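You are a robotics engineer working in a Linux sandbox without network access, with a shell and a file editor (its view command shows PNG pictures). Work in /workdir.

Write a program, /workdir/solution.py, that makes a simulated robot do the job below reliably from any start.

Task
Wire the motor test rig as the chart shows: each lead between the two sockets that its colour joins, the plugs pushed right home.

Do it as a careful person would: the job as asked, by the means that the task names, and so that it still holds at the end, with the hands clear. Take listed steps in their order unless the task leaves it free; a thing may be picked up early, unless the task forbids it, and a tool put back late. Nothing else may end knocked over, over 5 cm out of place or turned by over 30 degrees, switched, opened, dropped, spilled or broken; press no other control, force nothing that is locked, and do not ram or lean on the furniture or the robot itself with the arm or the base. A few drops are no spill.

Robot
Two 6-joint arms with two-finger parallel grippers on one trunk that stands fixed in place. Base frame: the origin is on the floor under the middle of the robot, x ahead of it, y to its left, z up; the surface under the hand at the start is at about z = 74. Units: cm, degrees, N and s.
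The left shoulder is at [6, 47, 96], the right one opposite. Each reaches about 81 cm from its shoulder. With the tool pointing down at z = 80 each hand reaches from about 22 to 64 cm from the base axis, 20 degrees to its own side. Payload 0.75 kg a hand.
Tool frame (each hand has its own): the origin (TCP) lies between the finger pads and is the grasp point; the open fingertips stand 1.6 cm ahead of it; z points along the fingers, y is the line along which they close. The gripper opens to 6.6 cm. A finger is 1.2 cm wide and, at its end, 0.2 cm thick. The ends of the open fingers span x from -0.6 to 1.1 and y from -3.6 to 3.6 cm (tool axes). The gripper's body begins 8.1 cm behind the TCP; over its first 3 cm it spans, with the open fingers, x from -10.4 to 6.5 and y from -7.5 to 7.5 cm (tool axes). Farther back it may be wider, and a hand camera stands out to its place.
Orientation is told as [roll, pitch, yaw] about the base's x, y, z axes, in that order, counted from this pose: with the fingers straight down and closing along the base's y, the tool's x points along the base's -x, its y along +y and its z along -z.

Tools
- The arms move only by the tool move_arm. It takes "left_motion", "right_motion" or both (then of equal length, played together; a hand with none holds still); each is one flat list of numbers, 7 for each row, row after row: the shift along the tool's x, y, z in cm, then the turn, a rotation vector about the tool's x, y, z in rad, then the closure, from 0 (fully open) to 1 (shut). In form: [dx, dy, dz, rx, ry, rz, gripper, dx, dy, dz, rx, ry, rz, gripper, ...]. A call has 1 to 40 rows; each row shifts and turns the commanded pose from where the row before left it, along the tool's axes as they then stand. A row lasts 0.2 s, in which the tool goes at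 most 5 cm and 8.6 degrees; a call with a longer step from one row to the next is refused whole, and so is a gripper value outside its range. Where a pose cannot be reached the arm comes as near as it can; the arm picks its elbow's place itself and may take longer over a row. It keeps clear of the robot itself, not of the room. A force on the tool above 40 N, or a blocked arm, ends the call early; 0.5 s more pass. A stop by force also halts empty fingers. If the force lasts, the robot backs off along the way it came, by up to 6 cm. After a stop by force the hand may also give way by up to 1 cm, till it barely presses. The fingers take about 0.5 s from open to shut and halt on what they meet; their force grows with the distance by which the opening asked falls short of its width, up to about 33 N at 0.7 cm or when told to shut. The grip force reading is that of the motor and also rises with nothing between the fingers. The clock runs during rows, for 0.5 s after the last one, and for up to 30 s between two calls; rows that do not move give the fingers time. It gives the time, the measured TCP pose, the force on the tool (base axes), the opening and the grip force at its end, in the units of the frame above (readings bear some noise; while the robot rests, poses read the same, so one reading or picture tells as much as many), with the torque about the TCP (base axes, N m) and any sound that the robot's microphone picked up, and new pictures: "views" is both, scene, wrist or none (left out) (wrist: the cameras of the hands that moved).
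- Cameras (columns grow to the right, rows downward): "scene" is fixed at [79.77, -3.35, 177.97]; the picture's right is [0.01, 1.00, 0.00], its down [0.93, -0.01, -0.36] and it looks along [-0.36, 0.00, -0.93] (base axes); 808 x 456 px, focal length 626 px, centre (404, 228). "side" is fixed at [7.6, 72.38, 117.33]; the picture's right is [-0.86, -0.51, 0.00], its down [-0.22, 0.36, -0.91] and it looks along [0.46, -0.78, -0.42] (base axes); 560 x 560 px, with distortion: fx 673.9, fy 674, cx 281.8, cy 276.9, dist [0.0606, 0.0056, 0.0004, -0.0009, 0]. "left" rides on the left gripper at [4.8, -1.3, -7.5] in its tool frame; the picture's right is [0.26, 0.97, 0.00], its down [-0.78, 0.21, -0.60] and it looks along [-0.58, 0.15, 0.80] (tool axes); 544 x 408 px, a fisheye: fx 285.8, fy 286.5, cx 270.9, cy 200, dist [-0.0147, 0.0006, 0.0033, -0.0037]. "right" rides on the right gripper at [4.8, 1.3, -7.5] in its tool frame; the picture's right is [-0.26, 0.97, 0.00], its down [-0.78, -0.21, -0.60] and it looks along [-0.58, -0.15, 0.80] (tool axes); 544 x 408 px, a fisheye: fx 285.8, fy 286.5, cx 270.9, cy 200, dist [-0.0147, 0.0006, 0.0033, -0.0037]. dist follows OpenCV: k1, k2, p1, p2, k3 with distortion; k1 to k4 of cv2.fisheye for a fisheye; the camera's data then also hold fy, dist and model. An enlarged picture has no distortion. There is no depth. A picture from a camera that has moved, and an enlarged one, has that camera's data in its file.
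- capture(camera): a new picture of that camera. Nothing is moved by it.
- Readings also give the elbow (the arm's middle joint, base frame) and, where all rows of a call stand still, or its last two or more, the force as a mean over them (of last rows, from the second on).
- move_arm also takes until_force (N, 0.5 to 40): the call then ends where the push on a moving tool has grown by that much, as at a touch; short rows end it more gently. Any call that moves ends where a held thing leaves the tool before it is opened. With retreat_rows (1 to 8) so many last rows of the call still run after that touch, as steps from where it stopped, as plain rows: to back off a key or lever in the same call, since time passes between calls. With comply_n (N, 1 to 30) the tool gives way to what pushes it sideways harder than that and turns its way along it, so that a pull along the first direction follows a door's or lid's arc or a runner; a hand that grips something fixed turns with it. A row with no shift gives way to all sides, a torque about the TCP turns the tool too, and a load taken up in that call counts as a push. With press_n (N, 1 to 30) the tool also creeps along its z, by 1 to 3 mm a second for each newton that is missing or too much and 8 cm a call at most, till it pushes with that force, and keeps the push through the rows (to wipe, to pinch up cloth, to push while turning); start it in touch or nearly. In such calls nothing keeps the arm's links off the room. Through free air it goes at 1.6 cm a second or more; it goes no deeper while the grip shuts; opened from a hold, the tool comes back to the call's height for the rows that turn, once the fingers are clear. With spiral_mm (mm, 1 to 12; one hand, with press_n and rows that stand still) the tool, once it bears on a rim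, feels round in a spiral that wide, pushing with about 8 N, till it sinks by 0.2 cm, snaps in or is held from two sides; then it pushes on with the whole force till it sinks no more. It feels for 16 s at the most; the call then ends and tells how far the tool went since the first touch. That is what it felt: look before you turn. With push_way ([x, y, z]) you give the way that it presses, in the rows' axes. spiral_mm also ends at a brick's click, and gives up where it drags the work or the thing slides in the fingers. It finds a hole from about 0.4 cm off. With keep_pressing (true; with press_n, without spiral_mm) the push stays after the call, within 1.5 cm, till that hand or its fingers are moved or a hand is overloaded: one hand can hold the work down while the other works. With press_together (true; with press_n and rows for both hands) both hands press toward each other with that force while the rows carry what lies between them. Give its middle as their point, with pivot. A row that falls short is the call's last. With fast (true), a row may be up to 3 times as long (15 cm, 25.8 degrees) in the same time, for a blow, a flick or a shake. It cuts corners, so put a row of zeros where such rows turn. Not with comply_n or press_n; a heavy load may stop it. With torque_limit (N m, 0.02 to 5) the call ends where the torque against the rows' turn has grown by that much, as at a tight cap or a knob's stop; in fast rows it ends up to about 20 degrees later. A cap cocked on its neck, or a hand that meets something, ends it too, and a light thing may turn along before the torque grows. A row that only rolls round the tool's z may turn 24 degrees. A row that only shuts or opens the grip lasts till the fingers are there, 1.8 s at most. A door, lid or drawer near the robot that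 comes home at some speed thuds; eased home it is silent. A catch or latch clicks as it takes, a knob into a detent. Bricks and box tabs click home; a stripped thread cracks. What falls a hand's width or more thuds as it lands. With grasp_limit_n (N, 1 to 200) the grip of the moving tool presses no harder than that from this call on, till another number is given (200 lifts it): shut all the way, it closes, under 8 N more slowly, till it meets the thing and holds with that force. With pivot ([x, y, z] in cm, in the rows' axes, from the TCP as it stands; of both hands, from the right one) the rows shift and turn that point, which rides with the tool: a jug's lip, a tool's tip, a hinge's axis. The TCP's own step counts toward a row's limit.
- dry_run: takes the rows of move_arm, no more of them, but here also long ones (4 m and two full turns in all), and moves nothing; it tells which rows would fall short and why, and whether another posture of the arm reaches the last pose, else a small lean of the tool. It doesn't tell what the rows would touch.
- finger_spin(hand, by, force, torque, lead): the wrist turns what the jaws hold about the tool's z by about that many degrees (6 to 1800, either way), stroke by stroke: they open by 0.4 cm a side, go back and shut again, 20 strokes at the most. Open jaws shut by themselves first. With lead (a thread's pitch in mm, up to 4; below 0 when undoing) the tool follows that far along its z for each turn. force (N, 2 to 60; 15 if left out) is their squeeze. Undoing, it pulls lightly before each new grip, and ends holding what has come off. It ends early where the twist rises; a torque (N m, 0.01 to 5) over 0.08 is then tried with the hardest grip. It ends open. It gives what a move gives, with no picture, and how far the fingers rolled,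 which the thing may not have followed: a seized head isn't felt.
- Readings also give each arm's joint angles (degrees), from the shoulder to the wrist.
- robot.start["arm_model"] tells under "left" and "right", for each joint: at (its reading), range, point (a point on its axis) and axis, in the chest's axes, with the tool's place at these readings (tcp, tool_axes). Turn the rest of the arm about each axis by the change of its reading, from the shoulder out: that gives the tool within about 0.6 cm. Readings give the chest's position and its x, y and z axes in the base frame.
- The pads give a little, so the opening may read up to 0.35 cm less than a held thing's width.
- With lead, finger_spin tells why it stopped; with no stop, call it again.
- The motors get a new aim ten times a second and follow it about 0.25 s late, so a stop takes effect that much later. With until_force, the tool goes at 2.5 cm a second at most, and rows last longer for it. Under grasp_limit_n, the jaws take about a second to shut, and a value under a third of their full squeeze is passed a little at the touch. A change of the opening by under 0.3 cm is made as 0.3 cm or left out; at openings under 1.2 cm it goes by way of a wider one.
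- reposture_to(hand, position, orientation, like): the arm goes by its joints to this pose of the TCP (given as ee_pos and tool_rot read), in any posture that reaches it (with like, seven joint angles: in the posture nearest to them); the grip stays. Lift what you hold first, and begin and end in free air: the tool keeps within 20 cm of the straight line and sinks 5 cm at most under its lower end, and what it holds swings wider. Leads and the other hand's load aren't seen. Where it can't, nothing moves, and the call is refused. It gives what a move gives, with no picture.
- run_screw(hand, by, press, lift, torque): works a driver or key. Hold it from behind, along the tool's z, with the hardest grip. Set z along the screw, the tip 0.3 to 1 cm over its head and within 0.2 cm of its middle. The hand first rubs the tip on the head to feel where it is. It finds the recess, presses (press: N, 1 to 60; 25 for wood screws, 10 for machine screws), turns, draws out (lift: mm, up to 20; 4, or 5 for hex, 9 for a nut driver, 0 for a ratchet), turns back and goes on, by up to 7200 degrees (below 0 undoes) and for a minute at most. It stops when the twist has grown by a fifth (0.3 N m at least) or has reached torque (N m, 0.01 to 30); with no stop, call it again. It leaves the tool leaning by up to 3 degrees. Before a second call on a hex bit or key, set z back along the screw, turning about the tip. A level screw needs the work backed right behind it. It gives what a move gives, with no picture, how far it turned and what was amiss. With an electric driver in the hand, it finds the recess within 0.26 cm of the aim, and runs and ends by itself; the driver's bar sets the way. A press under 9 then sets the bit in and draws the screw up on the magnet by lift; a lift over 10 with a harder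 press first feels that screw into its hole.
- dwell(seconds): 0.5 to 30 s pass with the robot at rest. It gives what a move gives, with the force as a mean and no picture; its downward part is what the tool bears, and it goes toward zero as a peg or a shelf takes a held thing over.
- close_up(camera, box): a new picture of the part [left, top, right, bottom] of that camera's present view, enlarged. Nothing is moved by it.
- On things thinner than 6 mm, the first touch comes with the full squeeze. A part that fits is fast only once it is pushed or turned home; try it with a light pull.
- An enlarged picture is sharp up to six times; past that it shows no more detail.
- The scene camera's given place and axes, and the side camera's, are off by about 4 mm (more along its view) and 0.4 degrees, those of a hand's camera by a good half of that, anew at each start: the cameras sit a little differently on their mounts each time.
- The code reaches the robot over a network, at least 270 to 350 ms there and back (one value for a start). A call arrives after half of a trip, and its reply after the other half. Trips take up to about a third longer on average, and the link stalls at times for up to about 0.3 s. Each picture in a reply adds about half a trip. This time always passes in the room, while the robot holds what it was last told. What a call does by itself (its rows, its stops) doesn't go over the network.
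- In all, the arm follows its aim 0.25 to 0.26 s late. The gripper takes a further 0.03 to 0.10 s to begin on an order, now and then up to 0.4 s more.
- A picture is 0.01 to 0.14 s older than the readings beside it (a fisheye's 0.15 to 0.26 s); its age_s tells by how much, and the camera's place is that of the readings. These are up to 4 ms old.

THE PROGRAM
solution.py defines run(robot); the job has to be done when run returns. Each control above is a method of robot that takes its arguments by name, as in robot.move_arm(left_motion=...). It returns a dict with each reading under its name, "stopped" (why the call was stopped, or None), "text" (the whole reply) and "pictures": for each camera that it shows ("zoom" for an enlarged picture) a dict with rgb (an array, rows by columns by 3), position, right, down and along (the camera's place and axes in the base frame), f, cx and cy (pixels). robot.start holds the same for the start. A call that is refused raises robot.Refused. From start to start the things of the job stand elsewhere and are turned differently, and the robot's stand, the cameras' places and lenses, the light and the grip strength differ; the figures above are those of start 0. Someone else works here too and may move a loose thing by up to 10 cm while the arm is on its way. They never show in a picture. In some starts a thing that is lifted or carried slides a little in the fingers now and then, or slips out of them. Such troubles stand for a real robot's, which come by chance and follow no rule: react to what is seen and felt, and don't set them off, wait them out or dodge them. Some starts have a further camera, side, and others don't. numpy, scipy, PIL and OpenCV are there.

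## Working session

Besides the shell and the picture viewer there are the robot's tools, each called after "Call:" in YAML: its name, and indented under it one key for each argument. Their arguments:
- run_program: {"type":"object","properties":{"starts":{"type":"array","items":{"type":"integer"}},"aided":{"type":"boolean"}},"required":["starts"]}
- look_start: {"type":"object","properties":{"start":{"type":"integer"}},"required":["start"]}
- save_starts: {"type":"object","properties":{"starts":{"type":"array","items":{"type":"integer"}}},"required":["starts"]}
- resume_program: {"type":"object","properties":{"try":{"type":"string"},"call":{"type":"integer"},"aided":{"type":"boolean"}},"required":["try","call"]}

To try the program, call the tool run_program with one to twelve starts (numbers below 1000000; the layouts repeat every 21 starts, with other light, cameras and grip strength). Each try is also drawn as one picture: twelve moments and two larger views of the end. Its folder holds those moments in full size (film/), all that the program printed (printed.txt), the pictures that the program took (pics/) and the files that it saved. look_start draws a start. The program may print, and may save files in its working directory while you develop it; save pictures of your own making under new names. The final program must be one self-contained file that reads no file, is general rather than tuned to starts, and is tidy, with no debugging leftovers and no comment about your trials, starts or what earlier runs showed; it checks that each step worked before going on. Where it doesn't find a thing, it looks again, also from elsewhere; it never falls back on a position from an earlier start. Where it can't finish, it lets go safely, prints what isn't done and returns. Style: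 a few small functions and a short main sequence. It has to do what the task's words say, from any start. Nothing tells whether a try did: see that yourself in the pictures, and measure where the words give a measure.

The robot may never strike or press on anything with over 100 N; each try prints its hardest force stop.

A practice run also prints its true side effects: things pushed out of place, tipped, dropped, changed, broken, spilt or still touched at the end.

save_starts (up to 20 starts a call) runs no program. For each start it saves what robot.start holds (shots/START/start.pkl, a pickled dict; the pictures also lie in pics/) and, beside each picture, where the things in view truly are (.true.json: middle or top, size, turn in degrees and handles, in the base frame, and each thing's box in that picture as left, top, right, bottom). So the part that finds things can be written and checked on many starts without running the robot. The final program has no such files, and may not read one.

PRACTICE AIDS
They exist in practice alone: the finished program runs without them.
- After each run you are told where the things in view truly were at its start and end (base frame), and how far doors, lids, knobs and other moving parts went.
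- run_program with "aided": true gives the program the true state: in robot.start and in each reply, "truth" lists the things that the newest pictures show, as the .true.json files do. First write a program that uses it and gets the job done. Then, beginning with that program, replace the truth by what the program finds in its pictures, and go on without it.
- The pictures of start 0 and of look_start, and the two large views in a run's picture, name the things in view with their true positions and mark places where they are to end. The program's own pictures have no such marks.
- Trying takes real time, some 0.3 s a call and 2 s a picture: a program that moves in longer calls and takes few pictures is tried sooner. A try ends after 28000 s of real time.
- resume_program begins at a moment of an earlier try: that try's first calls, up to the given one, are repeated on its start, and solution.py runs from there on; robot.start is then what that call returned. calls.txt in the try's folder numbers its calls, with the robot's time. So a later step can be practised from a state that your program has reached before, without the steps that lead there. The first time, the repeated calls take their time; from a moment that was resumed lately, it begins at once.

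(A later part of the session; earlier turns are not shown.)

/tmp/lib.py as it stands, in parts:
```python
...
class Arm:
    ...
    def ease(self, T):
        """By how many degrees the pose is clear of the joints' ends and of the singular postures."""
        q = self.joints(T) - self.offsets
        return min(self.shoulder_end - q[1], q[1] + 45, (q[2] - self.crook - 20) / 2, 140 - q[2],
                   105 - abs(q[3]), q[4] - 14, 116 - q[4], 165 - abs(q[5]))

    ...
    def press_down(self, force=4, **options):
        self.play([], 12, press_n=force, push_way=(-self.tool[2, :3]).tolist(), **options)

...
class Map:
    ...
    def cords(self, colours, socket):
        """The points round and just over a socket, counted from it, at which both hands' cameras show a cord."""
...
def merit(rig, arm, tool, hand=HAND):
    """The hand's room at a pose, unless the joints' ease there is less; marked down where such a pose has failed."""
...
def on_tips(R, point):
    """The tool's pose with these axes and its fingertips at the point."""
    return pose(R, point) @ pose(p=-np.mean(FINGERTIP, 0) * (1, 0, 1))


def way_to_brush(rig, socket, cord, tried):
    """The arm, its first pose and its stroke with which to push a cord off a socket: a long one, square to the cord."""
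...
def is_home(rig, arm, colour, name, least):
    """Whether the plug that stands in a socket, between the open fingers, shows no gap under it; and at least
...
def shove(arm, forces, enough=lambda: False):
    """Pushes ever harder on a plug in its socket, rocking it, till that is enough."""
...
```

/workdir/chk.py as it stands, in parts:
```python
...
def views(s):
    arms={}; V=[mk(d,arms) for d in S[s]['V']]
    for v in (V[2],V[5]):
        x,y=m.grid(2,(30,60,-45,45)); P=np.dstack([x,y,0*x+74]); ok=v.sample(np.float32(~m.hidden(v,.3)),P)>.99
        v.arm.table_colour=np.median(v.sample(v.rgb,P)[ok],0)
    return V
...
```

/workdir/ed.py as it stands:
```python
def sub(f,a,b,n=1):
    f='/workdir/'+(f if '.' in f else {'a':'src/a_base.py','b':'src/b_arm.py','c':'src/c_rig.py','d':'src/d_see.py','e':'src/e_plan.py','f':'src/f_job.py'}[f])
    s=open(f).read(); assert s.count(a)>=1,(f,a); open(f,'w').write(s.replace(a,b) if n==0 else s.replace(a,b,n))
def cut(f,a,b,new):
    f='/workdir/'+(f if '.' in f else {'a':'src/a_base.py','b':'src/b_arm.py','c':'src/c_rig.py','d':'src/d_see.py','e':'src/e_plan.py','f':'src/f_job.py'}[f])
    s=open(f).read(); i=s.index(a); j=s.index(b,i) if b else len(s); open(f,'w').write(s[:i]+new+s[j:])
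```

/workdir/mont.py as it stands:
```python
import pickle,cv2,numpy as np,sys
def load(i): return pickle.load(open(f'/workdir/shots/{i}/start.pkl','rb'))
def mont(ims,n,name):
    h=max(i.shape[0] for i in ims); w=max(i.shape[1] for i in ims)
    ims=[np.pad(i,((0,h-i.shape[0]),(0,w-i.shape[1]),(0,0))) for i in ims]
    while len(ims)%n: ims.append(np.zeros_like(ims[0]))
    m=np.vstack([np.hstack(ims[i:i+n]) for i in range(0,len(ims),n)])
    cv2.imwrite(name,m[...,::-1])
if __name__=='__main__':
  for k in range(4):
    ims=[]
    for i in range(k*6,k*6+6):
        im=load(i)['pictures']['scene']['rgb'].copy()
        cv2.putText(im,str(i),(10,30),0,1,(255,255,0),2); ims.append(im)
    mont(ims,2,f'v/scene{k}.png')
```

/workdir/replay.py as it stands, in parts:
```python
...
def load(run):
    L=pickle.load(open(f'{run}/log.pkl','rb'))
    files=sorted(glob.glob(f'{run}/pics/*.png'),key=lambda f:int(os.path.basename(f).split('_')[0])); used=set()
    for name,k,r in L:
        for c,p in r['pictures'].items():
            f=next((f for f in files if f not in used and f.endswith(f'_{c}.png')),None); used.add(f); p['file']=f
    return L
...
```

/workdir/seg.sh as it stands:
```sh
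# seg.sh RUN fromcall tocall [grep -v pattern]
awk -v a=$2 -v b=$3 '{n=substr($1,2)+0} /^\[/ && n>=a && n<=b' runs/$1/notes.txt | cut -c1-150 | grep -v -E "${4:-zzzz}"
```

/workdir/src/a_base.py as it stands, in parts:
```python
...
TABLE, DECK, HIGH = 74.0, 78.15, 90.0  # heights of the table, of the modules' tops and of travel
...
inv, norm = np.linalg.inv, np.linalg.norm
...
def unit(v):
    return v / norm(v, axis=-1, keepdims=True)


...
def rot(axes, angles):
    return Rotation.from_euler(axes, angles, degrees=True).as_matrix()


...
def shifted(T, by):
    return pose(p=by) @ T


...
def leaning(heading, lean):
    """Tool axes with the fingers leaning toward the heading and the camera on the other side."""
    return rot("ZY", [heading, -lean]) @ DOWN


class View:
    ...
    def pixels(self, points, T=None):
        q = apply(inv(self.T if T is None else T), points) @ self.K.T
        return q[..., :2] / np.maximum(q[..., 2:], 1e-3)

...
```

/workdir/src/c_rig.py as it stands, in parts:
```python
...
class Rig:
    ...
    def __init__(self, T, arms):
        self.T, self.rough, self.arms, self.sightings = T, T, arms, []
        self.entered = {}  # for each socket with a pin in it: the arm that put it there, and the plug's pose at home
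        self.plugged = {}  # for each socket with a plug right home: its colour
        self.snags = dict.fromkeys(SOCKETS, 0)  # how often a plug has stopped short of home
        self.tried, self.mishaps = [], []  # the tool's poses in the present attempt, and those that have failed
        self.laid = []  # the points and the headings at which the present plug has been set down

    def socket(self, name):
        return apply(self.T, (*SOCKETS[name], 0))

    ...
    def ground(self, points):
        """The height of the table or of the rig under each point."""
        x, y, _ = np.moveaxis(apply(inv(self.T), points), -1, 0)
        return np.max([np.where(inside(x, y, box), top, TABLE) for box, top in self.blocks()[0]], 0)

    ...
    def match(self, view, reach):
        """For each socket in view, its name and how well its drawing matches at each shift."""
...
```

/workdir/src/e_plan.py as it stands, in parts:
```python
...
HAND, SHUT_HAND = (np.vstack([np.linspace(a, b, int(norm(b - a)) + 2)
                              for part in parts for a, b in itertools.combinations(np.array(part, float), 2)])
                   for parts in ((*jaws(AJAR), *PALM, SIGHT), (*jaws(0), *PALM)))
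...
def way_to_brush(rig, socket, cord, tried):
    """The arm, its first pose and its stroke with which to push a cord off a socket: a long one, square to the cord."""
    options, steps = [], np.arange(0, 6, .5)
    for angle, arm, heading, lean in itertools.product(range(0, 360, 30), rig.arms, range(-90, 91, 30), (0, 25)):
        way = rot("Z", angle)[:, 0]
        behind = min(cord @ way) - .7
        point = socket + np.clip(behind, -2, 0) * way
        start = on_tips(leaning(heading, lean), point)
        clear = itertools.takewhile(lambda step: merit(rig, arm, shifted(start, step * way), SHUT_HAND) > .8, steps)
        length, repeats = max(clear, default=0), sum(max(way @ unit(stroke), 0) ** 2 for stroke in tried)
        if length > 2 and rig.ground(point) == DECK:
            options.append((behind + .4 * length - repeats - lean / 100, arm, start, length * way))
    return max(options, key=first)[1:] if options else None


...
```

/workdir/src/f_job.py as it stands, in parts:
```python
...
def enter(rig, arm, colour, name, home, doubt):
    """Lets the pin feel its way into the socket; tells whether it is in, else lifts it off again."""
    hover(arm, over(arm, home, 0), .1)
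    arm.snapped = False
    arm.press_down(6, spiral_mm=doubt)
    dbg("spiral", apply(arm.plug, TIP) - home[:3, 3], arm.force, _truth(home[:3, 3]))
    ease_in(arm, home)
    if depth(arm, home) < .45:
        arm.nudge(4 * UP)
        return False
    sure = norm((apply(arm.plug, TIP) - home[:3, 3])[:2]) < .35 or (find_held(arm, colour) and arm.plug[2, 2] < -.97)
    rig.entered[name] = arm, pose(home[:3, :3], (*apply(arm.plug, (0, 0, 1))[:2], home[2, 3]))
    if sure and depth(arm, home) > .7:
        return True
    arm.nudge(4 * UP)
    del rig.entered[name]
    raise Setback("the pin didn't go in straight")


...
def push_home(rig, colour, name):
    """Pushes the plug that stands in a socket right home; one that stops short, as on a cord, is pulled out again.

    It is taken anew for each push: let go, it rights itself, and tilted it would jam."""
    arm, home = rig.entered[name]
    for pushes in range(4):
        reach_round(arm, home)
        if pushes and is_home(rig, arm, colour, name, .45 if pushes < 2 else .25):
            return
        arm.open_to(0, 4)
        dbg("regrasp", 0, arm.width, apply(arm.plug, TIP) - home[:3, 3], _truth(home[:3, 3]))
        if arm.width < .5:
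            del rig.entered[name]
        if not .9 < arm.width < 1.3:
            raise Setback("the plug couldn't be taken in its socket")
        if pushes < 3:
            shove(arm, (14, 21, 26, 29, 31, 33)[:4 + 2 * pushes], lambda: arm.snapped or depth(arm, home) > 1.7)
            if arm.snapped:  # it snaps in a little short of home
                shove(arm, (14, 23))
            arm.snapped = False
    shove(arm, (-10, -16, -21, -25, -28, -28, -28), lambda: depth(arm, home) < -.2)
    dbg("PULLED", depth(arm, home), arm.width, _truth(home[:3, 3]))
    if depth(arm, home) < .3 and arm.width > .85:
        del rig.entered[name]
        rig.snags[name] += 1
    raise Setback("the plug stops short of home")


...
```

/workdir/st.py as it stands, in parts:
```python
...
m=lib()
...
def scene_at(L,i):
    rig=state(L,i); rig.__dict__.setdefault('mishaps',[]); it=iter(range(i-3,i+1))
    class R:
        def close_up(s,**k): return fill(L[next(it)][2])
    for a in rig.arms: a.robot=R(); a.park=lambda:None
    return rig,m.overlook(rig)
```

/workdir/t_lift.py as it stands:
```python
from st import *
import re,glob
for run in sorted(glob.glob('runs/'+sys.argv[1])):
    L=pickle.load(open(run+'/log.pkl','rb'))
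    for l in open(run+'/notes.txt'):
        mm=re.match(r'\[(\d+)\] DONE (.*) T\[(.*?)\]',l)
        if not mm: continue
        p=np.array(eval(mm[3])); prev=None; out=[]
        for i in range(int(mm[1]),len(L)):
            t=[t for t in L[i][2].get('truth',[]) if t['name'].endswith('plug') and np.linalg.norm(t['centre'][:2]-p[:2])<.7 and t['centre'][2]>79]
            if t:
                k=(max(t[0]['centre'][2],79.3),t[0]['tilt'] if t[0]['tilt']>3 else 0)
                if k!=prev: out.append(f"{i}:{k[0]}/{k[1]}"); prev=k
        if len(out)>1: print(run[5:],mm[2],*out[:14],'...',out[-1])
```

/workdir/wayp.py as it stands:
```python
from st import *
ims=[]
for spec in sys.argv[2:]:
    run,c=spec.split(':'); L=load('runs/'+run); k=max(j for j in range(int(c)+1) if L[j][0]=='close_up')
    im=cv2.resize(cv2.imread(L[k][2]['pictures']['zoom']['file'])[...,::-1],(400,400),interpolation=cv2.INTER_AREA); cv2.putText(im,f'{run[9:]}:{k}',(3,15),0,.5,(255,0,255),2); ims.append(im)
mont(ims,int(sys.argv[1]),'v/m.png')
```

```bash
cd /workdir; python3 sm.py 041_start139 041_start126 041_start133 041_start128 041_start123 041_start130 041_start132 041_start136 | grep -v "^ *[0-9]* ok  [A-Z +-]* c[0-9.]*\( i[0-9]*[LR][ldt]\)*[.?]v[-!T]*R[-!]*(79.[23])$" | cut -c1-220; python3 t_lift.py 'runs/041_*'; grep -E "gap METER_COM|DONE METER COM" runs/041_start139/notes.txt;  grep -E "gap SUPPLY_-|DONE SUPPLY -" runs/041_start126/notes.txt
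```

```text
041_start139
   301 ok  METER A      c0 i99Ll i122Rt<142 slip> c0 i161Rt.x--T-!<211 nohole> c0 i232Lt.v--R-!!!(79.3)
   402 ok  MOTOR +      c0 i314Rd<324 nogrip> c0 i338Rt.v--R-!!!(79.3)
   554 ok  MOTOR -      c0.0B c2.4 i503Rd.v--R-!!!(79.3)
   750 ok  METER COM    c0 i655Ll i678Rt.v--R----(79.5)
   826 ok  SPEED LOW    c1.89 i763Ld.v--R----(79.7)R--!!!(79.3)
041_start126
   495 ok  SUPPLY -     c1.28 i416Rl i438Rt.v--R----(79.5)
   584 ok  METER COM    c0.0B c1.6 i522Rt?v--R-!!!(79.3)
041_start133
   818 ok  SPEED LOW    c0.0 i486Ll i509Rt.v--R-!!!(79.5)R----(79.5)R----(79.5)R-- PULL <602 the plug stops short o> c0.2 i623Ll i645Rts.v--R--!!!(79.5)R----(79.5)R----#(79.5)R-- PULL <745 the plug stops short o> c0 i764
if len(s.log) > 1150: raise RuntimeError('call cap')
RuntimeError: call cap
  ...  c0.0 i950Rts.xs?v--R----(79.5)R-!!!(79.5)R------(79.5)R--- PULL <1074 the plug stops short o> c0.4 i1094Rds?v--R--!!!
041_start128
   419 ok  MOTOR -      c1.0B c0.82B c1.52 i371Rd.v--R-!!!(79.3)
   774 ok  METER COM    c1.02 i503Ll i524Rt<548 the plug lies askew in> c1.08 i568Rd.v--R---(79.5)R--!!!(79.6)R------(79.6)R-- PULL <658 the plug stops short o> c1.0B c1.2B c1.2B i714Rts.v-!R!!(79.2)
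   933 ok  SUPPLY +     c0 i862Ld.v--R----(79.5)R-!!!(79.3)
   1038 ok  SWITCH IN    c0.28B c0.57B c0.72B i983Lt.v--R!!!(79.2)
041_start123
   105 ok  SWITCH OUT   c0 i42Lt.x--R--!!!(79.3)
   747 ok  SPEED LOW    c0 i564Lt?v--R--!!!(79.6)R------(79.5)R------(79.5)R--- PULL <672 the plug stops short o> c0 i691Rds.v--R-!!!(79.3)
041_start130
   514 ok  MOTOR -      c0.72B c1.34 i387Rl i407Rt<413 notthere> c1.17 i424Rt<428 notthere> c1.34 i439Rk i453Rt.v--R--!!!(79.2)
   695 ok  METER COM    c0.82B c3.26 i609Ll i629Rt.v--R-!!!(79.3)
041_start132
   267 ok  METER A      c0 i138Ll i162Rt?x.x.v--R--!!!(79.2)
   750 ok  SPEED LOW    c0.2B c0.63B c2.09 i688Lt.v--R-!!!(79.3)
041_start136
   740 ok  SUPPLY +     c0 i642Ld<658 the plug has turned in> c0 i677Lt.v--R--!!!(79.3)
[750] gap METER_COM green 0.62 0.13 [53.76 -2.58 78.27] [0.15 0.1  0.09] [0.8  0.23 0.  ] 0.13 T[54.0, -2.4, 79.5]/0
[750] DONE METER COM T[54.0, -2.4, 79.5]/0
[495] gap SUPPLY_- black 0.66 0.16 [55.41 -2.78 78.28] [-0.15 -0.19  0.02] [ 0.21 -0.22  0.  ] -0.03 T[54.0, -2.2, 79.5]/0
[495] DONE SUPPLY - T[54.0, -2.2, 79.5]/0
```

```bash
cd /workdir && sh seg.sh 041_start139 700 751 'settle'; echo; sh seg.sh 041_start126 450 496 'settle'; python3 wayp.py 4 041_start139:750 041_start126:495 041_start139:712 041_start126:470 041_start133:560 041_start133:705 041_start133:1040 041_start123:650
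```

```text
[703] held 0.79 1.09 [0.12 0.17 0.05] [ 0.16 -8.1  -0.66] T[36.6, -12.2, 79.0]/85
[703] seat METER COM 0.97 20.0
[705] held 0.88 1.09 [0.2  0.07 0.09] [ 1.04 -9.02 -1.2 ] T[53.9, -2.4, 88.7]/2
[711] held 0.68 1.09 [0.3  0.08 0.  ] [ 0.87 -8.29 -1.56] T[55.1, -1.9, 80.8]/3
[711] way 0.53 [ 1.1  -0.16  0.  ] [ 0.17  0.09 -0.12] T[55.1, -1.9, 80.8]/3
[724] spiral [ 0.24  0.09 -0.91] [-1.1  1.3  0.3] T[54.1, -2.4, 79.9]/3
[725]   bear 14 [53.82 -2.56 77.36] [ 1.2  0.5 10.9] False T[54.1, -2.4, 79.9]/3
[726]   bear 20 [53.82 -2.55 77.3 ] [-0.4  1.3 19.2] False T[54.1, -2.4, 79.9]/3
[736] regrasp 0 1.06 [-0.01 -0.07 -1.07] T[54.0, -2.4, 80.0]/1
[737]   bear 14 [53.75 -2.65 77.16] [-0.9  0.9  3.6] False T[54.0, -2.4, 79.9]/1
[738]   bear 21 [53.68 -2.72 76.86] [ 1.8 -0.7 13.9] False T[54.0, -2.4, 79.7]/1
[739]   bear 26 [53.65 -2.77 76.6 ] [ 4.1  2.3 22.6] False T[53.9, -2.4, 79.5]/2
[740]   bear 29 [53.63 -2.76 76.58] [ 2.5  0.6 25.9] False T[53.9, -2.4, 79.4]/2
[750] gap METER_COM green 0.62 0.13 [53.76 -2.58 78.27] [0.15 0.1  0.09] [0.8  0.23 0.  ] 0.13 T[54.0, -2.4, 79.5]/0
[750] DONE METER COM T[54.0, -2.4, 79.5]/0

[455] turned 1.11 [-0.24  0.35 -1.13] [ 3.14 -3.34 -1.68] T[54.7, -42.2, 74.9]/102
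[456] regrip 1.04 T[54.7, -42.2, 74.6]/89
[459] held 0.84 1.04 [ 0.19  0.   -0.48] [ 1.45  0.51 -0.26] T[54.3, -42.5, 78.5]/89
[459] seat SUPPLY - 1.19 80.0
[461] held 0.79 1.04 [ 0.31  0.05 -0.48] [ 0.67  3.26 -0.41] T[53.9, -2.2, 88.4]/6
[466] held 0.59 1.04 [ 0.38  0.06 -0.61] [-0.6  12.91 -0.2 ] T[53.8, -1.3, 80.8]/3
[466] way 0.71 [ 0.68 -0.41  0.  ] [ 0.42 -0.05 -0.13] T[53.8, -1.3, 80.8]/3
[473] spiral [ 0.14  0.13 -1.01] [-3.9 -2.1  1.8] T[54.0, -2.3, 79.9]/4
[474]   bear 14 [55.4  -2.78 77.3 ] [ 0.1  1.3 11.9] False T[54.0, -2.3, 79.9]/4
[475]   bear 20 [55.4  -2.8  77.29] [ 6.   1.8 17.1] False T[54.0, -2.3, 79.9]/3
[482] regrasp 0 1.04 [-0.01  0.05 -1.26] T[54.0, -2.3, 80.0]/1
[483]   bear 14 [55.37 -2.74 77.03] [-0.5  1.2  1.7] False T[54.0, -2.3, 79.9]/1
[484]   bear 21 [55.35 -2.81 76.79] [ 5.2  4.1 15.6] False T[54.0, -2.3, 79.7]/1
[485]   bear 26 [55.34 -2.81 76.58] [ 7.   5.  20.7] False T[54.0, -2.3, 79.5]/1
[486]   bear 29 [55.34 -2.79 76.54] [-5.6 -2.1 28.3] False T[54.0, -2.3, 79.4]/1
[495] gap SUPPLY_- black 0.66 0.16 [55.41 -2.78 78.28] [-0.15 -0.19  0.02] [ 0.21 -0.22  0.  ] -0.03 T[54.0, -2.2, 79.5]/0
[495] DONE SUPPLY - T[54.0, -2.2, 79.5]/0
```

View /workdir/v/m.png

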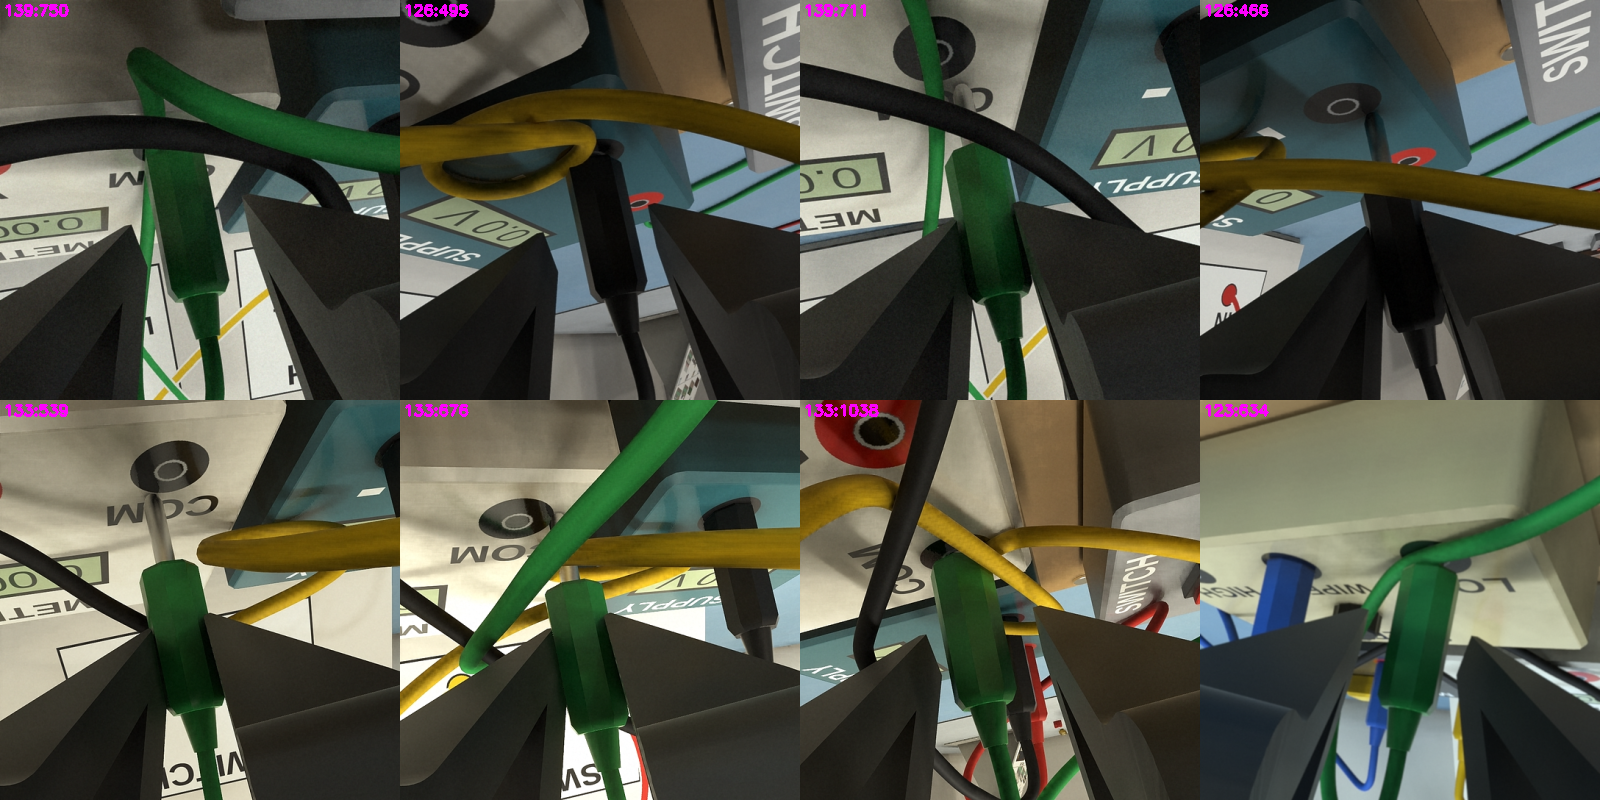

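```bash
cd /workdir && cat > t_gap3.py <<'E'
from st import *
import re,glob
R=[]
for run in sorted(glob.glob('runs/03[3-9]_*')+glob.glob('runs/04*')):
    L=pickle.load(open(run+'/log.pkl','rb')); start=0
    for l in open(run+'/notes.txt'):
        mm=re.match(r'\[(\d+)\] (way|STANDING)',l)
        if mm and mm[2]=='way': start=int(mm[1])
        mm=re.match(r'\[(\d+)\] gap (\S+) (\S+) (\S+) (\S+) \[(.*?)\] \[(.*?)\] \[(.*?)\] (\S+) T\[(.*?)\]',l)
        if mm:
            i=int(mm[1]); z=float(mm[10].split(',')[2]); snaps=sum('snap' in L[j][2].get('text','') for j in range(start,i))
            way=float(mm[8].split()[0]); share,shown,gap=float(mm[4]),float(mm[5]),float(mm[9])
            R.append((z,snaps,share,shown,gap,way,run[5:],i,mm[2]))
pickle.dump(R,open('gap3.pkl','wb'))
ok=lambda r:r[2]>.25 and (r[4]<.22 and r[5]<.17 if r[3]>.27 else r[4]<.13)
G=[r for r in R if r[0]<79.35]; B=[r for r in R if r[0]>79.35]
print(len(G),len(B),'good without snap',[r for r in G if not r[1]])
print('good, ring hidden',sum(r[3]<=.27 for r in G),'good rejected',[r for r in G if not ok(r)])
print('good gap pct',np.percentile([r[4] for r in G],[1,5,50,95,99]),'hidden',np.percentile([r[4] for r in G if r[3]<=.27],[1,5,50,95,99]))
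print('bad with snap')
for r in sorted(B,key=lambda r:r[4]):
    if r[1]: print('  ',ok(r),r)
print('bad without snap accepted',[r for r in B if not r[1] and ok(r)], sum(not r[1] for r in B))
E
python3 t_gap3.py
```

```text
665 61 good without snap []
good, ring hidden 59 good rejected [(79.3, 1, 0.32, 0.12, 0.24, 1.28, '035_start53', 649, 'METER_COM'), (79.3, 1, 0.51, 0.23, 0.34, 0.82, '035_start53', 663, 'METER_COM')]
good gap pct [-0.18 -0.15 -0.05  0.05  0.11] hidden [-0.16 -0.13 -0.04  0.11  0.28]
bad with snap
   True (79.4, 1, 0.61, 0.45, 0.02, 0.11, '036_start81', 605, 'SPEED_LOW')
   False (79.5, 1, 0.54, 0.32, 0.11, 0.43, '034_start43', 143, 'MOTOR_+')
   False (79.5, 1, 0.48, 0.33, 0.14, 0.46, '034_start43', 127, 'MOTOR_+')
   False (79.5, 1, 0.68, 0.35, 0.15, 0.43, '033_start13', 468, 'METER_COM')
   False (79.5, 1, 0.58, 0.2, 0.15, -0.34, '037_start90', 804, 'METER_COM')
   False (79.5, 1, 0.57, 0.21, 0.16, -0.22, '037_start90', 821, 'METER_COM')
   False (79.5, 1, 0.69, 0.3, 0.17, 0.34, '040_start108', 164, 'SUPPLY_-')
   False (79.5, 1, 0.56, 0.32, 0.17, 0.32, '041_start133', 570, 'METER_COM')
   False (79.5, 1, 0.63, 0.16, 0.18, -0.15, '034_start43', 308, 'SPEED_WIPER')
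   False (79.5, 1, 0.62, 0.19, 0.18, -0.64, '041_start133', 716, 'METER_COM')
   False (79.5, 1, 0.55, 0.16, 0.19, -0.33, '034_start43', 322, 'SPEED_WIPER')
   False (79.5, 1, 0.63, 0.3, 0.19, 0.34, '037_start90', 342, 'MOTOR_+')
   False (79.5, 1, 0.52, 0.24, 0.19, 0.1, '037_start95', 513, 'SUPPLY_-')
   False (79.5, 1, 0.65, 0.15, 0.2, 0.03, '034_start43', 335, 'SPEED_WIPER')
   False (79.5, 1, 0.6, 0.23, 0.2, 0.72, '037_start90', 956, 'METER_COM')
   False (79.5, 1, 0.71, 0.39, 0.2, 0.32, '038_start103', 733, 'SPEED_LOW')
   False (79.6, 1, 0.59, 0.45, 0.2, 0.54, '041_start128', 654, 'METER_COM')
   False (79.6, 1, 0.62, 0.48, 0.21, 0.57, '041_start128', 638, 'METER_COM')
   False (79.5, 1, 0.61, 0.3, 0.22, 0.58, '037_start90', 355, 'MOTOR_+')
   False (79.5, 1, 0.61, 0.34, 0.22, 0.48, '041_start123', 652, 'SPEED_LOW')
   False (79.5, 1, 0.68, 0.32, 0.22, 0.44, '041_start133', 598, 'METER_COM')
   False (79.5, 1, 0.66, 0.4, 0.23, 0.33, '038_start103', 751, 'SPEED_LOW')
   False (79.5, 1, 0.61, 0.31, 0.23, 0.57, '041_start123', 667, 'SPEED_LOW')
   False (79.5, 1, 0.64, 0.21, 0.24, 0.01, '035_start53', 465, 'MOTOR_-')
   False (79.5, 1, 0.58, 0.3, 0.27, 0.38, '041_start133', 730, 'METER_COM')
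   False (79.5, 1, 0.65, 0.21, 0.28, 0.04, '035_start53', 449, 'MOTOR_-')
   False (79.5, 1, 0.68, 0.33, 0.28, 0.57, '041_start133', 584, 'METER_COM')
   False (79.5, 1, 0.65, 0.27, 0.29, 0.48, '041_start133', 741, 'METER_COM')
   False (79.5, 1, 0.67, 0.21, 0.31, 0.57, '033_start13', 349, 'METER_COM')
   False (79.6, 1, 0.69, 0.41, 0.32, 0.66, '033_start13', 452, 'METER_COM')
   False (79.4, 1, 0.63, 0.17, 0.32, -0.29, '037_start90', 970, 'METER_COM')
   False (79.6, 1, 0.63, 0.3, 0.36, 0.76, '041_start123', 634, 'SPEED_LOW')
   False (79.5, 1, 0.6, 0.23, 0.36, 1.06, '041_start133', 1053, 'METER_COM')
   False (79.6, 1, 0.65, 0.23, 0.38, 0.75, '033_start13', 334, 'METER_COM')
   False (79.5, 1, 0.56, 0.2, 0.4, 1.29, '041_start133', 1069, 'METER_COM')
bad without snap accepted [(79.5, 0, 0.66, 0.16, -0.03, 0.21, '041_start126', 495, 'SUPPLY_-')] 26
```

```bash
cd /workdir && python3 - <<'E'
from ed import *
sub('c','''        self.snags = dict''','''        self.snapped = set()  # the sockets in which the plug was heard to snap in
        self.snags = dict''')
sub('f','''    arm.snapped = False
    arm.press_down(6''','''    arm.snapped = False
    rig.snapped.discard(name)
    arm.press_down(6''')
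sub('f','''        if pushes and is_home(''','''        if name in rig.snapped and is_home(''')
sub('f','''                shove(arm, (14, 23))
''','''                rig.snapped.add(name)
                shove(arm, (14, 23))
''')
E
grep -E "\] cord " runs/041_start133/notes.txt; python3 - <<'E'
from st import *
L=load('runs/041_start133'); ims=[]
import re
for l in open('runs/041_start133/notes.txt'):
    mm=re.match(r'\[(\d+)\] cord METER COM',l)
    if mm:
        i=int(mm[1]); rig,sc=scene_at(L,i); s=rig.socket('METER COM')
        c=sc.cords({'yellow','blue'},s); g=np.linalg.norm(c[:,:2],axis=1)
        print(i,(g<1.2).sum(),(g<1.8).sum(),list(rig.plugged), len(c) and m.way_to_brush(rig,s,c[g<1.8],[]) is not None)
        for v in (sc.views[0],sc.views[3]):
            u,w=v.pixels([s])[0].astype(int); im=np.pad(v.rgb,((200,200),(200,200),(0,0)))[w+200-110:w+200+110,u+200-130:u+200+130]; ims.append(cv2.resize(im,(390,330)))
mont(ims,4,'v/m.png')
E
```

```text
[40] cord SWITCH OUT 0 0
[112] cord METER A 0 0
[197] cord MOTOR + 0 0
[267] cord SPEED WIPER 0 0
[342] cord MOTOR - 2.78 [ 2.4  -1.6   1.95]
[406] cord SUPPLY - 2.21 [-0.05 -2.35  2.7 ]
[480] cord METER COM 0.0 [-0.01  0.05  1.81]
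[617] cord METER COM 0.2 [-0.13  0.31  1.05]
[758] cord SPEED LOW 0 0
[825] cord SUPPLY + 0 0
[879] cord SWITCH IN 1.79 [ 0.83 -1.78  2.28]
[944] cord METER COM 0.0 [-0.04  0.09  0.54]
[1088] cord METER COM 0.4 [0.08 0.54 0.39]
480 93 178 ['SWITCH OUT', 'METER A', 'MOTOR +', 'SPEED WIPER', 'MOTOR -', 'SUPPLY -'] False
617 75 166 ['SWITCH OUT', 'METER A', 'MOTOR +', 'SPEED WIPER', 'MOTOR -', 'SUPPLY -'] False
944 142 208 ['SWITCH OUT', 'METER A', 'MOTOR +', 'SPEED WIPER', 'MOTOR -', 'SUPPLY -', 'SPEED LOW', 'SUPPLY +', 'SWITCH IN'] False
1088 17 87 ['SWITCH OUT', 'METER A', 'MOTOR +', 'SPEED WIPER', 'MOTOR -', 'SUPPLY -', 'SPEED LOW', 'SUPPLY +', 'SWITCH IN'] False
```

View /workdir/v/m.png

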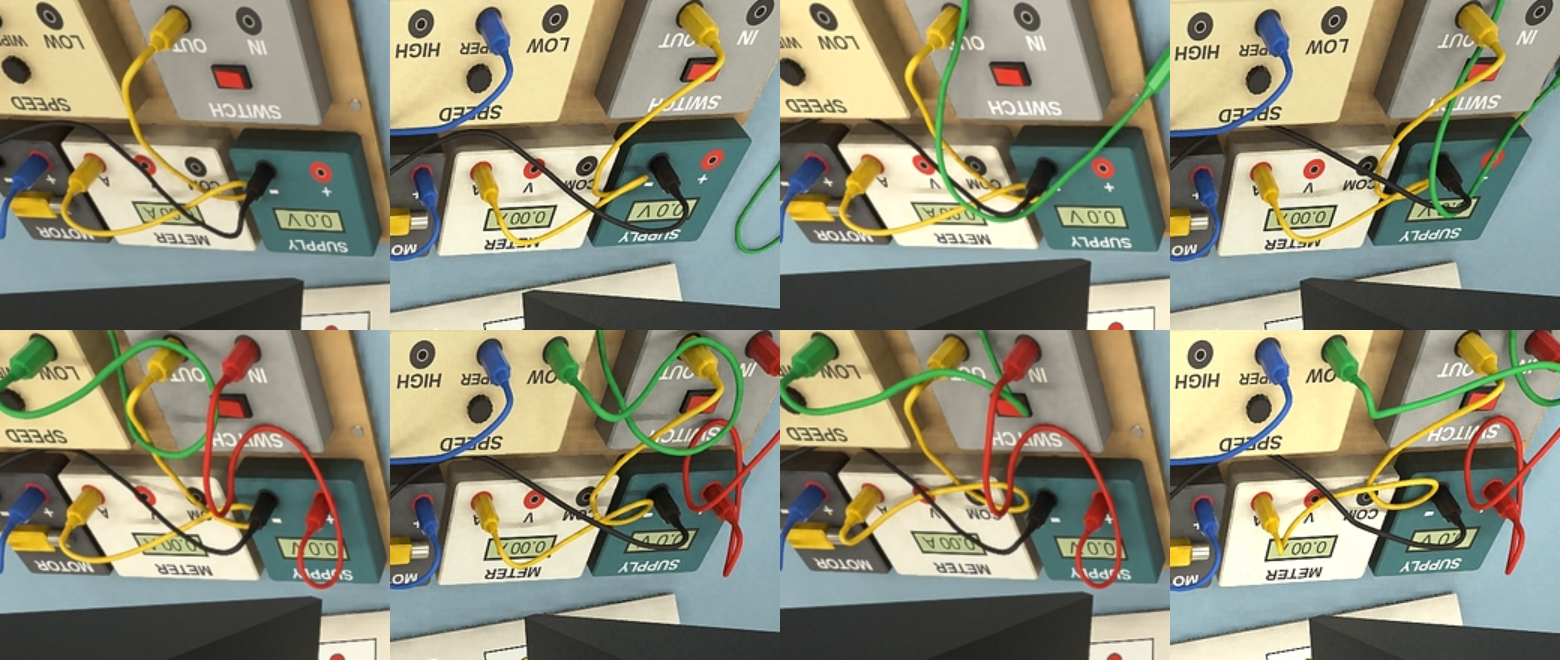

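```bash
cd /workdir && cat > t_br.py <<'E'
from st import *
import itertools
L=load('runs/041_start133'); rig,sc=scene_at(L,480); s=rig.socket('METER COM')
c=sc.cords({'yellow','blue'},s); g=np.linalg.norm(c[:,:2],axis=1); cord=c[g<1.8]
steps=np.arange(0,6,.5)
for angle in range(0,360,30):
    way=m.rot('Z',angle)[:,0]; behind=min(cord@way)-.7; point=s+np.clip(behind,-2,0)*way
    out=[]
    for least in (.8,.5,.3):
        best=(0,)
        for arm,heading,lean in itertools.product(rig.arms,range(-90,91,30),(0,25)):
            start=m.on_tips(m.leaning(heading,lean),point)
            clear=list(itertools.takewhile(lambda st:m.merit(rig,arm,m.shifted(start,st*way),m.SHUT_HAND)>least,steps))
            best=max(best,(float(max(clear,default=0)),arm.side,heading,lean))
        out.append(best)
    print(angle,round(behind,1),rig.ground(point),out)
E
python3 t_br.py; grep -h -B1 "brushed" runs/0[34]*/notes.txt | grep "METER COM" | wc -l; python3 - <<'E'
import re,glob,collections
C=collections.Counter()
for f in sorted(glob.glob('/workdir/runs/03[5-9]_*/notes.txt')+glob.glob('/workdir/runs/04*/notes.txt')):
    N=open(f).read().split('\n')
    for k,l in enumerate(N):
        mm=re.match(r'\[(\d+)\] cord ([A-Z]+ [A-Z+-]+) (\S+) (.*)',l)
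        if mm and mm[4]!='0' and float(mm[3])<.9:
            nxt=next(x for x in N[k+1:] if 'settle' not in x)
            C[mm[2],'brushed' in nxt]+=1
        if 'PULLED' in l:
            nm=next(re.match(r'\[\d+\] (?:seat|STANDING) ([A-Z]+ [A-Z+-]+)',x) for x in N[k::-1] if re.match(r'\[\d+\] (seat|STANDING) ',x))[1]; C[nm,'PULL']+=1
for k in sorted(C,key=str): print(k,C[k])
E
```

```text
0 -2.3 75.0 [(0.5, 'right', 30, 25), (2.0, 'right', 30, 25), (2.5, 'right', 60, 25)]
30 -2.4 75.0 [(0.0, 'right', 90, 25), (2.0, 'right', 30, 25), (2.5, 'right', 30, 25)]
60 -2.0 78.15 [(1.0, 'right', 30, 25), (2.0, 'right', 30, 25), (2.5, 'right', 30, 25)]
90 -1.3 78.15 [(0.0, 'right', 90, 25), (1.5, 'right', 30, 25), (2.0, 'right', 30, 25)]
120 -2.0 78.15 [(0.0, 'right', 90, 25), (0.0, 'right', 90, 25), (4.5, 'right', 30, 25)]
150 -2.4 78.15 [(0.0, 'right', 90, 25), (0.0, 'right', 90, 25), (5.0, 'right', 30, 25)]
180 -2.3 78.15 [(0.0, 'right', 90, 25), (0.0, 'right', 90, 25), (0.0, 'right', 90, 25)]
210 -2.3 78.15 [(0.0, 'right', 90, 25), (0.0, 'right', 90, 25), (0.0, 'right', 90, 25)]
240 -2.5 78.15 [(0.0, 'right', 90, 25), (0.0, 'right', 90, 25), (0.0, 'right', 90, 25)]
270 -2.3 75.0 [(0.0, 'right', 90, 25), (0.0, 'right', 90, 25), (0.0, 'right', 90, 25)]
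300 -2.2 78.15 [(0.0, 'right', 90, 25), (0.0, 'right', 90, 25), (4.0, 'right', 30, 25)]
330 -2.0 75.0 [(0.0, 'right', 90, 25), (2.5, 'right', 30, 25), (4.0, 'right', 30, 25)]
0
('METER A', False) 8
('METER COM', 'PULL') 6
('METER COM', False) 10
('METER COM', True) 9
('MOTOR +', 'PULL') 1
('MOTOR -', False) 1
('MOTOR -', True) 15
('SPEED LOW', 'PULL') 1
('SPEED LOW', False) 1
('SPEED LOW', True) 10
('SUPPLY +', False) 4
('SUPPLY +', True) 1
('SUPPLY -', 'PULL') 3
('SUPPLY -', False) 13
('SUPPLY -', True) 7
('SWITCH IN', True) 3
```

```bash
cd /workdir && python3 - <<'E'
from ed import *
cut('e','''        clear = itertools.takewhile(''','''    return max(options, key=first)[1:] if options''','''        rooms = (merit(rig, arm, shifted(start, step * way), SHUT_HAND) for step in steps)
        repeats = sum(max(way @ unit(stroke), 0) ** 2 for stroke in tried)
        for length, room in zip(steps, itertools.accumulate(rooms, min)):
            if room < .35 or rig.ground(point) < DECK:
                break
            if length > 2:
                options.append((behind + .4 * length + 2 * min(room, .8) - repeats - lean / 100, arm, start, length * way))
''')
E
sed -n '/^def way_to_brush/,/^def next_move/p' src/e_plan.py
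cat > t_br2.py <<'E'
from st import *
import re,glob,time
from multiprocessing import Pool
W=dict(red=('SUPPLY +','SWITCH IN'),yellow=('SWITCH OUT','METER A'),green=('METER COM','SPEED LOW'),blue=('MOTOR +','SPEED WIPER'),black=('MOTOR -','SUPPLY -'))
def one(run):
    out=[];L=None
    N=open(run+'/notes.txt').read().split('\n')
    for k,l in enumerate(N):
        mm=re.match(r'\[(\d+)\] cord ([A-Z]+ [A-Z+-]+) (\S+) (.*)',l)
        if mm and mm[4]!='0' and float(mm[3])<1.1:
            L=L or load(run); n=mm[2]; col=[c for c in W if n in W[c]][0]
            rig,sc=scene_at(L,int(mm[1])); s=rig.socket(n); c=sc.cords({'yellow','blue','green'}-{col},s); g=np.linalg.norm(c[:,:2],axis=1)
            if (g<1.2).sum()<3: continue
            t=time.time(); p=m.way_to_brush(rig,s,c[g<1.8],[]); t=time.time()-t
            nxt=next(x for x in N[k+1:] if 'settle' not in x)
            out.append(f"{run[5:]} {mm[1]} {n} {t:.1f}s "+('None' if p is None else f"{p[0].side} {p[2]} room {min(m.merit(rig,p[0],m.shifted(p[1],f*p[2]),m.SHUT_HAND) for f in (0,.5,1)):.2f} ease {p[0].ease(p[1]):.0f}")+' | '+(nxt[5:75] if 'brushed' in nxt else '-'))
    return out
if __name__=='__main__':
    with Pool(2) as p:
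        for r in p.map(one,sorted(glob.glob('runs/03[78]_*')+glob.glob('runs/041*'))):
            for x in r: print(x)
E
time python3 t_br2.py
```

```text
def way_to_brush(rig, socket, cord, tried):
    """The arm, its first pose and its stroke with which to push a cord off a socket: a long one, square to the cord."""
    options, steps = [], np.arange(0, 6, .5)
    for angle, arm, heading, lean in itertools.product(range(0, 360, 30), rig.arms, range(-90, 91, 30), (0, 25)):
        way = rot("Z", angle)[:, 0]
        behind = min(cord @ way) - .7
        point = socket + np.clip(behind, -2, 0) * way
        start = on_tips(leaning(heading, lean), point)
        rooms = (merit(rig, arm, shifted(start, step * way), SHUT_HAND) for step in steps)
        repeats = sum(max(way @ unit(stroke), 0) ** 2 for stroke in tried)
        for length, room in zip(steps, itertools.accumulate(rooms, min)):
            if room < .35 or rig.ground(point) < DECK:
                break
            if length > 2:
                options.append((behind + .4 * length + 2 * min(room, .8) - repeats - lean / 100, arm, start, length * way))
    return max(options, key=first)[1:] if options else None


def next_move(rig, scene, colour, name, plug):
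037_start100 423 SUPPLY - 0.2s right [-0.  -5.5  0. ] room 0.52 ease 9 |  brushed right [-0.47  0.23  1.61] [ 1.25 -2.17  0.  ] [ 0.12 -0.33  0
037_start100 436 SUPPLY - 0.2s right [-0.  -5.5  0. ] room 0.52 ease 9 | -
037_start100 511 METER COM 0.2s right [-2.    3.46  0.  ] room 0.87 ease 19 |  brushed right [ 0.25 -1.1   1.61] [-2.    3.46  0.  ] [-0.99  2.14  0
037_start64 334 MOTOR - 0.3s right [-2.5   4.33  0.  ] room 0.98 ease 16 |  brushed right [-0.17 -0.37  1.61] [-2.5   4.33  0.  ] [-2.14  4.08  0
037_start64 577 SPEED LOW 0.6s right [0.  4.5 0. ] room 0.70 ease 25 |  brushed right [ 1.46 -0.47  1.6 ] [-4.76  2.75  0.  ] [-2.22 -0.22 -0
037_start64 589 SPEED LOW 0.6s right [0.  4.5 0. ] room 0.70 ease 25 |  brushed right [ 1.16 -0.29  1.6 ] [-4.76  2.75  0.  ] [-2.13  0.04 -0
037_start64 602 SPEED LOW 0.6s right [0.  4.5 0. ] room 0.70 ease 25 |  brushed right [-1.28 -0.4   1.61] [2.6 1.5 0. ] [2.49 1.42 0.44]
037_start90 840 METER COM 0.2s right [-5.5  0.   0. ] room 0.71 ease 9 | -
037_start90 990 METER COM 0.2s right [-2.75  4.76  0.  ] room 0.39 ease 12 | -
037_start91 761 SUPPLY + 0.3s left [5. 0. 0.] room 0.70 ease 18 | -
037_start91 774 SUPPLY + 0.4s left [4.5 0.  0. ] room 0.78 ease 18 |  brushed left [1.56 1.29 1.61] [-4.76 -2.75  0.  ] [-2.53 -0.59  0.4 ]
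037_start92 597 SPEED LOW 0.4s left [-4.76  2.75  0.  ] room 1.21 ease 14 |  brushed left [-0.29  0.17  1.61] [-4.76  2.75  0.  ] [-4.44  2.8   0.
037_start94 396 SUPPLY - 0.4s left [-5.5  0.   0. ] room 0.89 ease 20 |  brushed left [1.33 0.29 1.61] [-5.5  0.   0. ] [-4.05  1.05  0.36]
037_start95 531 SUPPLY - 0.2s left [2.75 4.76 0.  ] room 0.72 ease 10 |  brushed left [0.71 1.9  1.61] [-1.5 -2.6  0. ] [-0.11 -0.46  0.05]
037_start95 543 SUPPLY - 0.2s left [2.75 4.76 0.  ] room 0.72 ease 10 |  brushed left [0.71 1.9  1.61] [-1.5 -2.6  0. ] [-0.21 -0.37  0.07]
037_start95 556 SUPPLY - 0.2s left [-2.75 -4.76  0.  ] room 0.60 ease 11 |  brushed left [0.71 1.9  1.61] [-1.5 -2.6  0. ] [-0.83 -1.46  0.07]
037_start95 650 METER COM 0.1s right [-3.9   2.25  0.  ] room 0.46 ease 7 | -
037_start96 341 MOTOR - 0.2s right [ 2.75 -4.76  0.  ] room 0.94 ease 9 |  brushed right [-1.18  1.38  1.61] [ 2.75 -4.76  0.  ] [ 1.38 -2.61 -0
037_start96 353 MOTOR - 0.2s right [ 2.75 -4.76  0.  ] room 0.95 ease 9 |  brushed right [-0.86  0.82  1.61] [ 2.75 -4.76  0.  ] [ 2.39 -4.51  0
037_start96 365 MOTOR - 0.3s right [ 2.75 -4.76  0.  ] room 0.96 ease 9 |  brushed right [-0.5   0.2   1.61] [ 2.75 -4.76  0.  ] [ 2.18 -4.33 -0
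037_start98 481 METER COM 0.1s right [-4.76  2.75  0.  ] room 0.36 ease 7 | -
037_start99 351 MOTOR - 0.3s right [-2.75 -4.76  0.  ] room 1.06 ease 24 |  brushed right [0.47 0.81 1.61] [-2.75 -4.76  0.  ] [-3.4  -4.52 -0.98
038_start102 643 SUPPLY - 0.1s right [-3.5  0.   0. ] room 0.50 ease 8 | -
038_start102 712 METER COM 0.3s right [-5.5  0.   0. ] room 0.72 ease 18 |  brushed right [-0.29 -0.17  1.61] [-4.5  0.   0. ] [-4.04 -0.23 -0.34
038_start102 919 SUPPLY + 0.1s left [-1.75 -3.03  0.  ] room 0.36 ease 9 | -
038_start103 646 SPEED LOW 0.6s right [4.76 2.75 0.  ] room 0.71 ease 26 |  brushed right [-0.59  0.17  1.61] [4. 0. 0.] [1.84 0.76 0.02]
038_start104 479 MOTOR - 0.5s right [-4.76 -2.75  0.  ] room 0.91 ease 13 |  brushed right [ 0.   -0.38  1.6 ] [-4.76 -2.75  0.  ] [-5.02 -2.96 -0
038_start104 500 MOTOR - 0.3s right [ 2.75 -4.76  0.  ] room 1.15 ease 13 |  brushed right [-0.92  0.93  1.61] [ 2.75 -4.76  0.  ] [ 1.69 -2.52  0
038_start105 414 SUPPLY - 0.1s None | -
038_start109 357 MOTOR - 0.3s right [ 2.75 -4.76  0.  ] room 1.07 ease 13 |  brushed right [-0.33 -0.1   1.61] [ 2.75 -4.76  0.  ] [ 2.44 -4.36  0
038_start109 632 SPEED LOW 0.5s right [-4.76 -2.75  0.  ] room 1.40 ease 23 |  brushed right [0.7  0.74 1.61] [-4.76 -2.75  0.  ] [-5.22 -3.57 -0.92
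038_start109 646 SPEED LOW 0.5s right [-5.5  0.   0. ] room 0.92 ease 21 |  brushed right [ 0.   -0.38  1.6 ] [-5.5  0.   0. ] [-5.74 -0.45 -0.55
038_start109 743 SUPPLY + 0.2s left [-4.33 -2.5   0.  ] room 0.57 ease 8 | -
038_start118 396 SUPPLY - 0.2s left [-4.76  2.75  0.  ] room 0.66 ease 9 | -
038_start118 1512 SUPPLY - 0.1s None | -
038_start94 394 SUPPLY - 0.3s left [-4.76 -2.75  0.  ] room 0.89 ease 16 |  brushed left [0.57 0.66 1.61] [-4.76 -2.75  0.  ] [-3.26 -1.64  0.25]
041_start122 339 MOTOR - 0.4s right [-0.  -5.5  0. ] room 0.91 ease 13 |  brushed right [0.   0.12 1.6 ] [-0.  -5.5  0. ] [ 0.64 -4.04  0.61]
041_start126 502 METER COM 0.2s right [-5.5  0.   0. ] room 1.05 ease 13 |  brushed right [ 1.61 -0.17  1.61] [-5.5  0.   0. ] [-4.69 -0.33 -0.12
041_start127 565 SPEED LOW 0.5s right [0. 5. 0.] room 0.70 ease 25 |  brushed right [ 1.55 -0.52  1.6 ] [-4.76  2.75  0.  ] [-3.2   1.29 -0
041_start127 580 SPEED LOW 0.6s right [-2.75  4.76  0.  ] room 0.90 ease 17 |  brushed right [-0.16 -0.06  1.61] [-2.75  4.76  0.  ] [-2.59  4.59  0
041_start128 335 MOTOR - 0.3s right [-0.  -5.5  0. ] room 0.91 ease 15 |  brushed right [ 0.   -0.27  1.6 ] [-0.  -5.5  0. ] [ 0.87 -5.13 -0.15
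041_start128 351 MOTOR - 0.3s right [-2.75 -4.76  0.  ] room 0.91 ease 15 |  brushed right [ 0.   -0.38  1.6 ] [-2.75 -4.76  0.  ] [-2.77 -4.5  -0
041_start128 671 METER COM 0.2s right [1.25 2.17 0.  ] room 0.79 ease 17 |  brushed right [-0.29 -1.27  1.61] [0. 3. 0.] [ 0.82  1.38 -0.15]
041_start128 940 SWITCH IN 0.6s left [5.5 0.  0. ] room 1.01 ease 19 |  brushed left [-1.27  0.29  1.61] [5.5 0.  0. ] [ 3.38 -1.23  0.16]
041_start128 952 SWITCH IN 0.5s left [5.5 0.  0. ] room 1.02 ease 19 |  brushed left [0.   0.84 1.61] [-0.  -3.5  0. ] [ 0.9  -2.32  0.16]
041_start128 964 SWITCH IN 0.5s left [5.5 0.  0. ] room 1.01 ease 19 |  brushed left [0.45 1.35 1.61] [-2.75 -4.76  0.  ] [-0.19 -2.3   0.2 ]
041_start129 408 SUPPLY - 0.2s left [0.  5.5 0. ] room 0.70 ease 9 | -
041_start130 368 MOTOR - 0.3s right [ 2.75 -4.76  0.  ] room 1.01 ease 13 |  brushed right [-0.46  0.13  1.61] [ 2.75 -4.76  0.  ] [ 2.28 -4.73 -0
041_start130 591 METER COM 0.2s right [-5.5  0.   0. ] room 1.12 ease 14 |  brushed right [ 1.71 -0.17  1.61] [-5.5  0.   0. ] [-5.15 -0.86 -1.16
041_start130 781 SUPPLY + 0.1s left [-4.76 -2.75  0.  ] room 0.55 ease 8 | -
041_start132 657 SPEED LOW 0.6s right [ 3.46 -2.    0.  ] room 0.91 ease 15 |  brushed right [-1.19  0.17  1.61] [4.5 0.  0. ] [4.18 0.01 0.21]
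041_start132 669 SPEED LOW 0.6s right [ 3.46 -2.    0.  ] room 0.61 ease 15 |  brushed right [ 2.   -0.37  1.6 ] [-5.5  0.   0. ] [-5.19  0.12 -0.33
041_start133 480 METER COM 0.1s right [-4.33  2.5   0.  ] room 0.35 ease 6 | -
041_start133 617 METER COM 0.1s right [ 2.   -3.46  0.  ] room 0.37 ease 7 | -
041_start133 944 METER COM 0.1s right [-3.9   2.25  0.  ] room 0.35 ease 6 | -
041_start133 1088 METER COM 0.1s right [-3.03  1.75  0.  ] room 0.36 ease 7 | -
041_start136 493 METER COM 0.1s None | -
041_start139 483 MOTOR - 0.3s right [ 2.75 -4.76  0.  ] room 1.09 ease 13 |  brushed right [-0.82  0.74  1.61] [ 2.75 -4.76  0.  ] [ 1.96 -3.38  0
real	0m21.853s
user	0m41.484s
sys	0m0.678s
```

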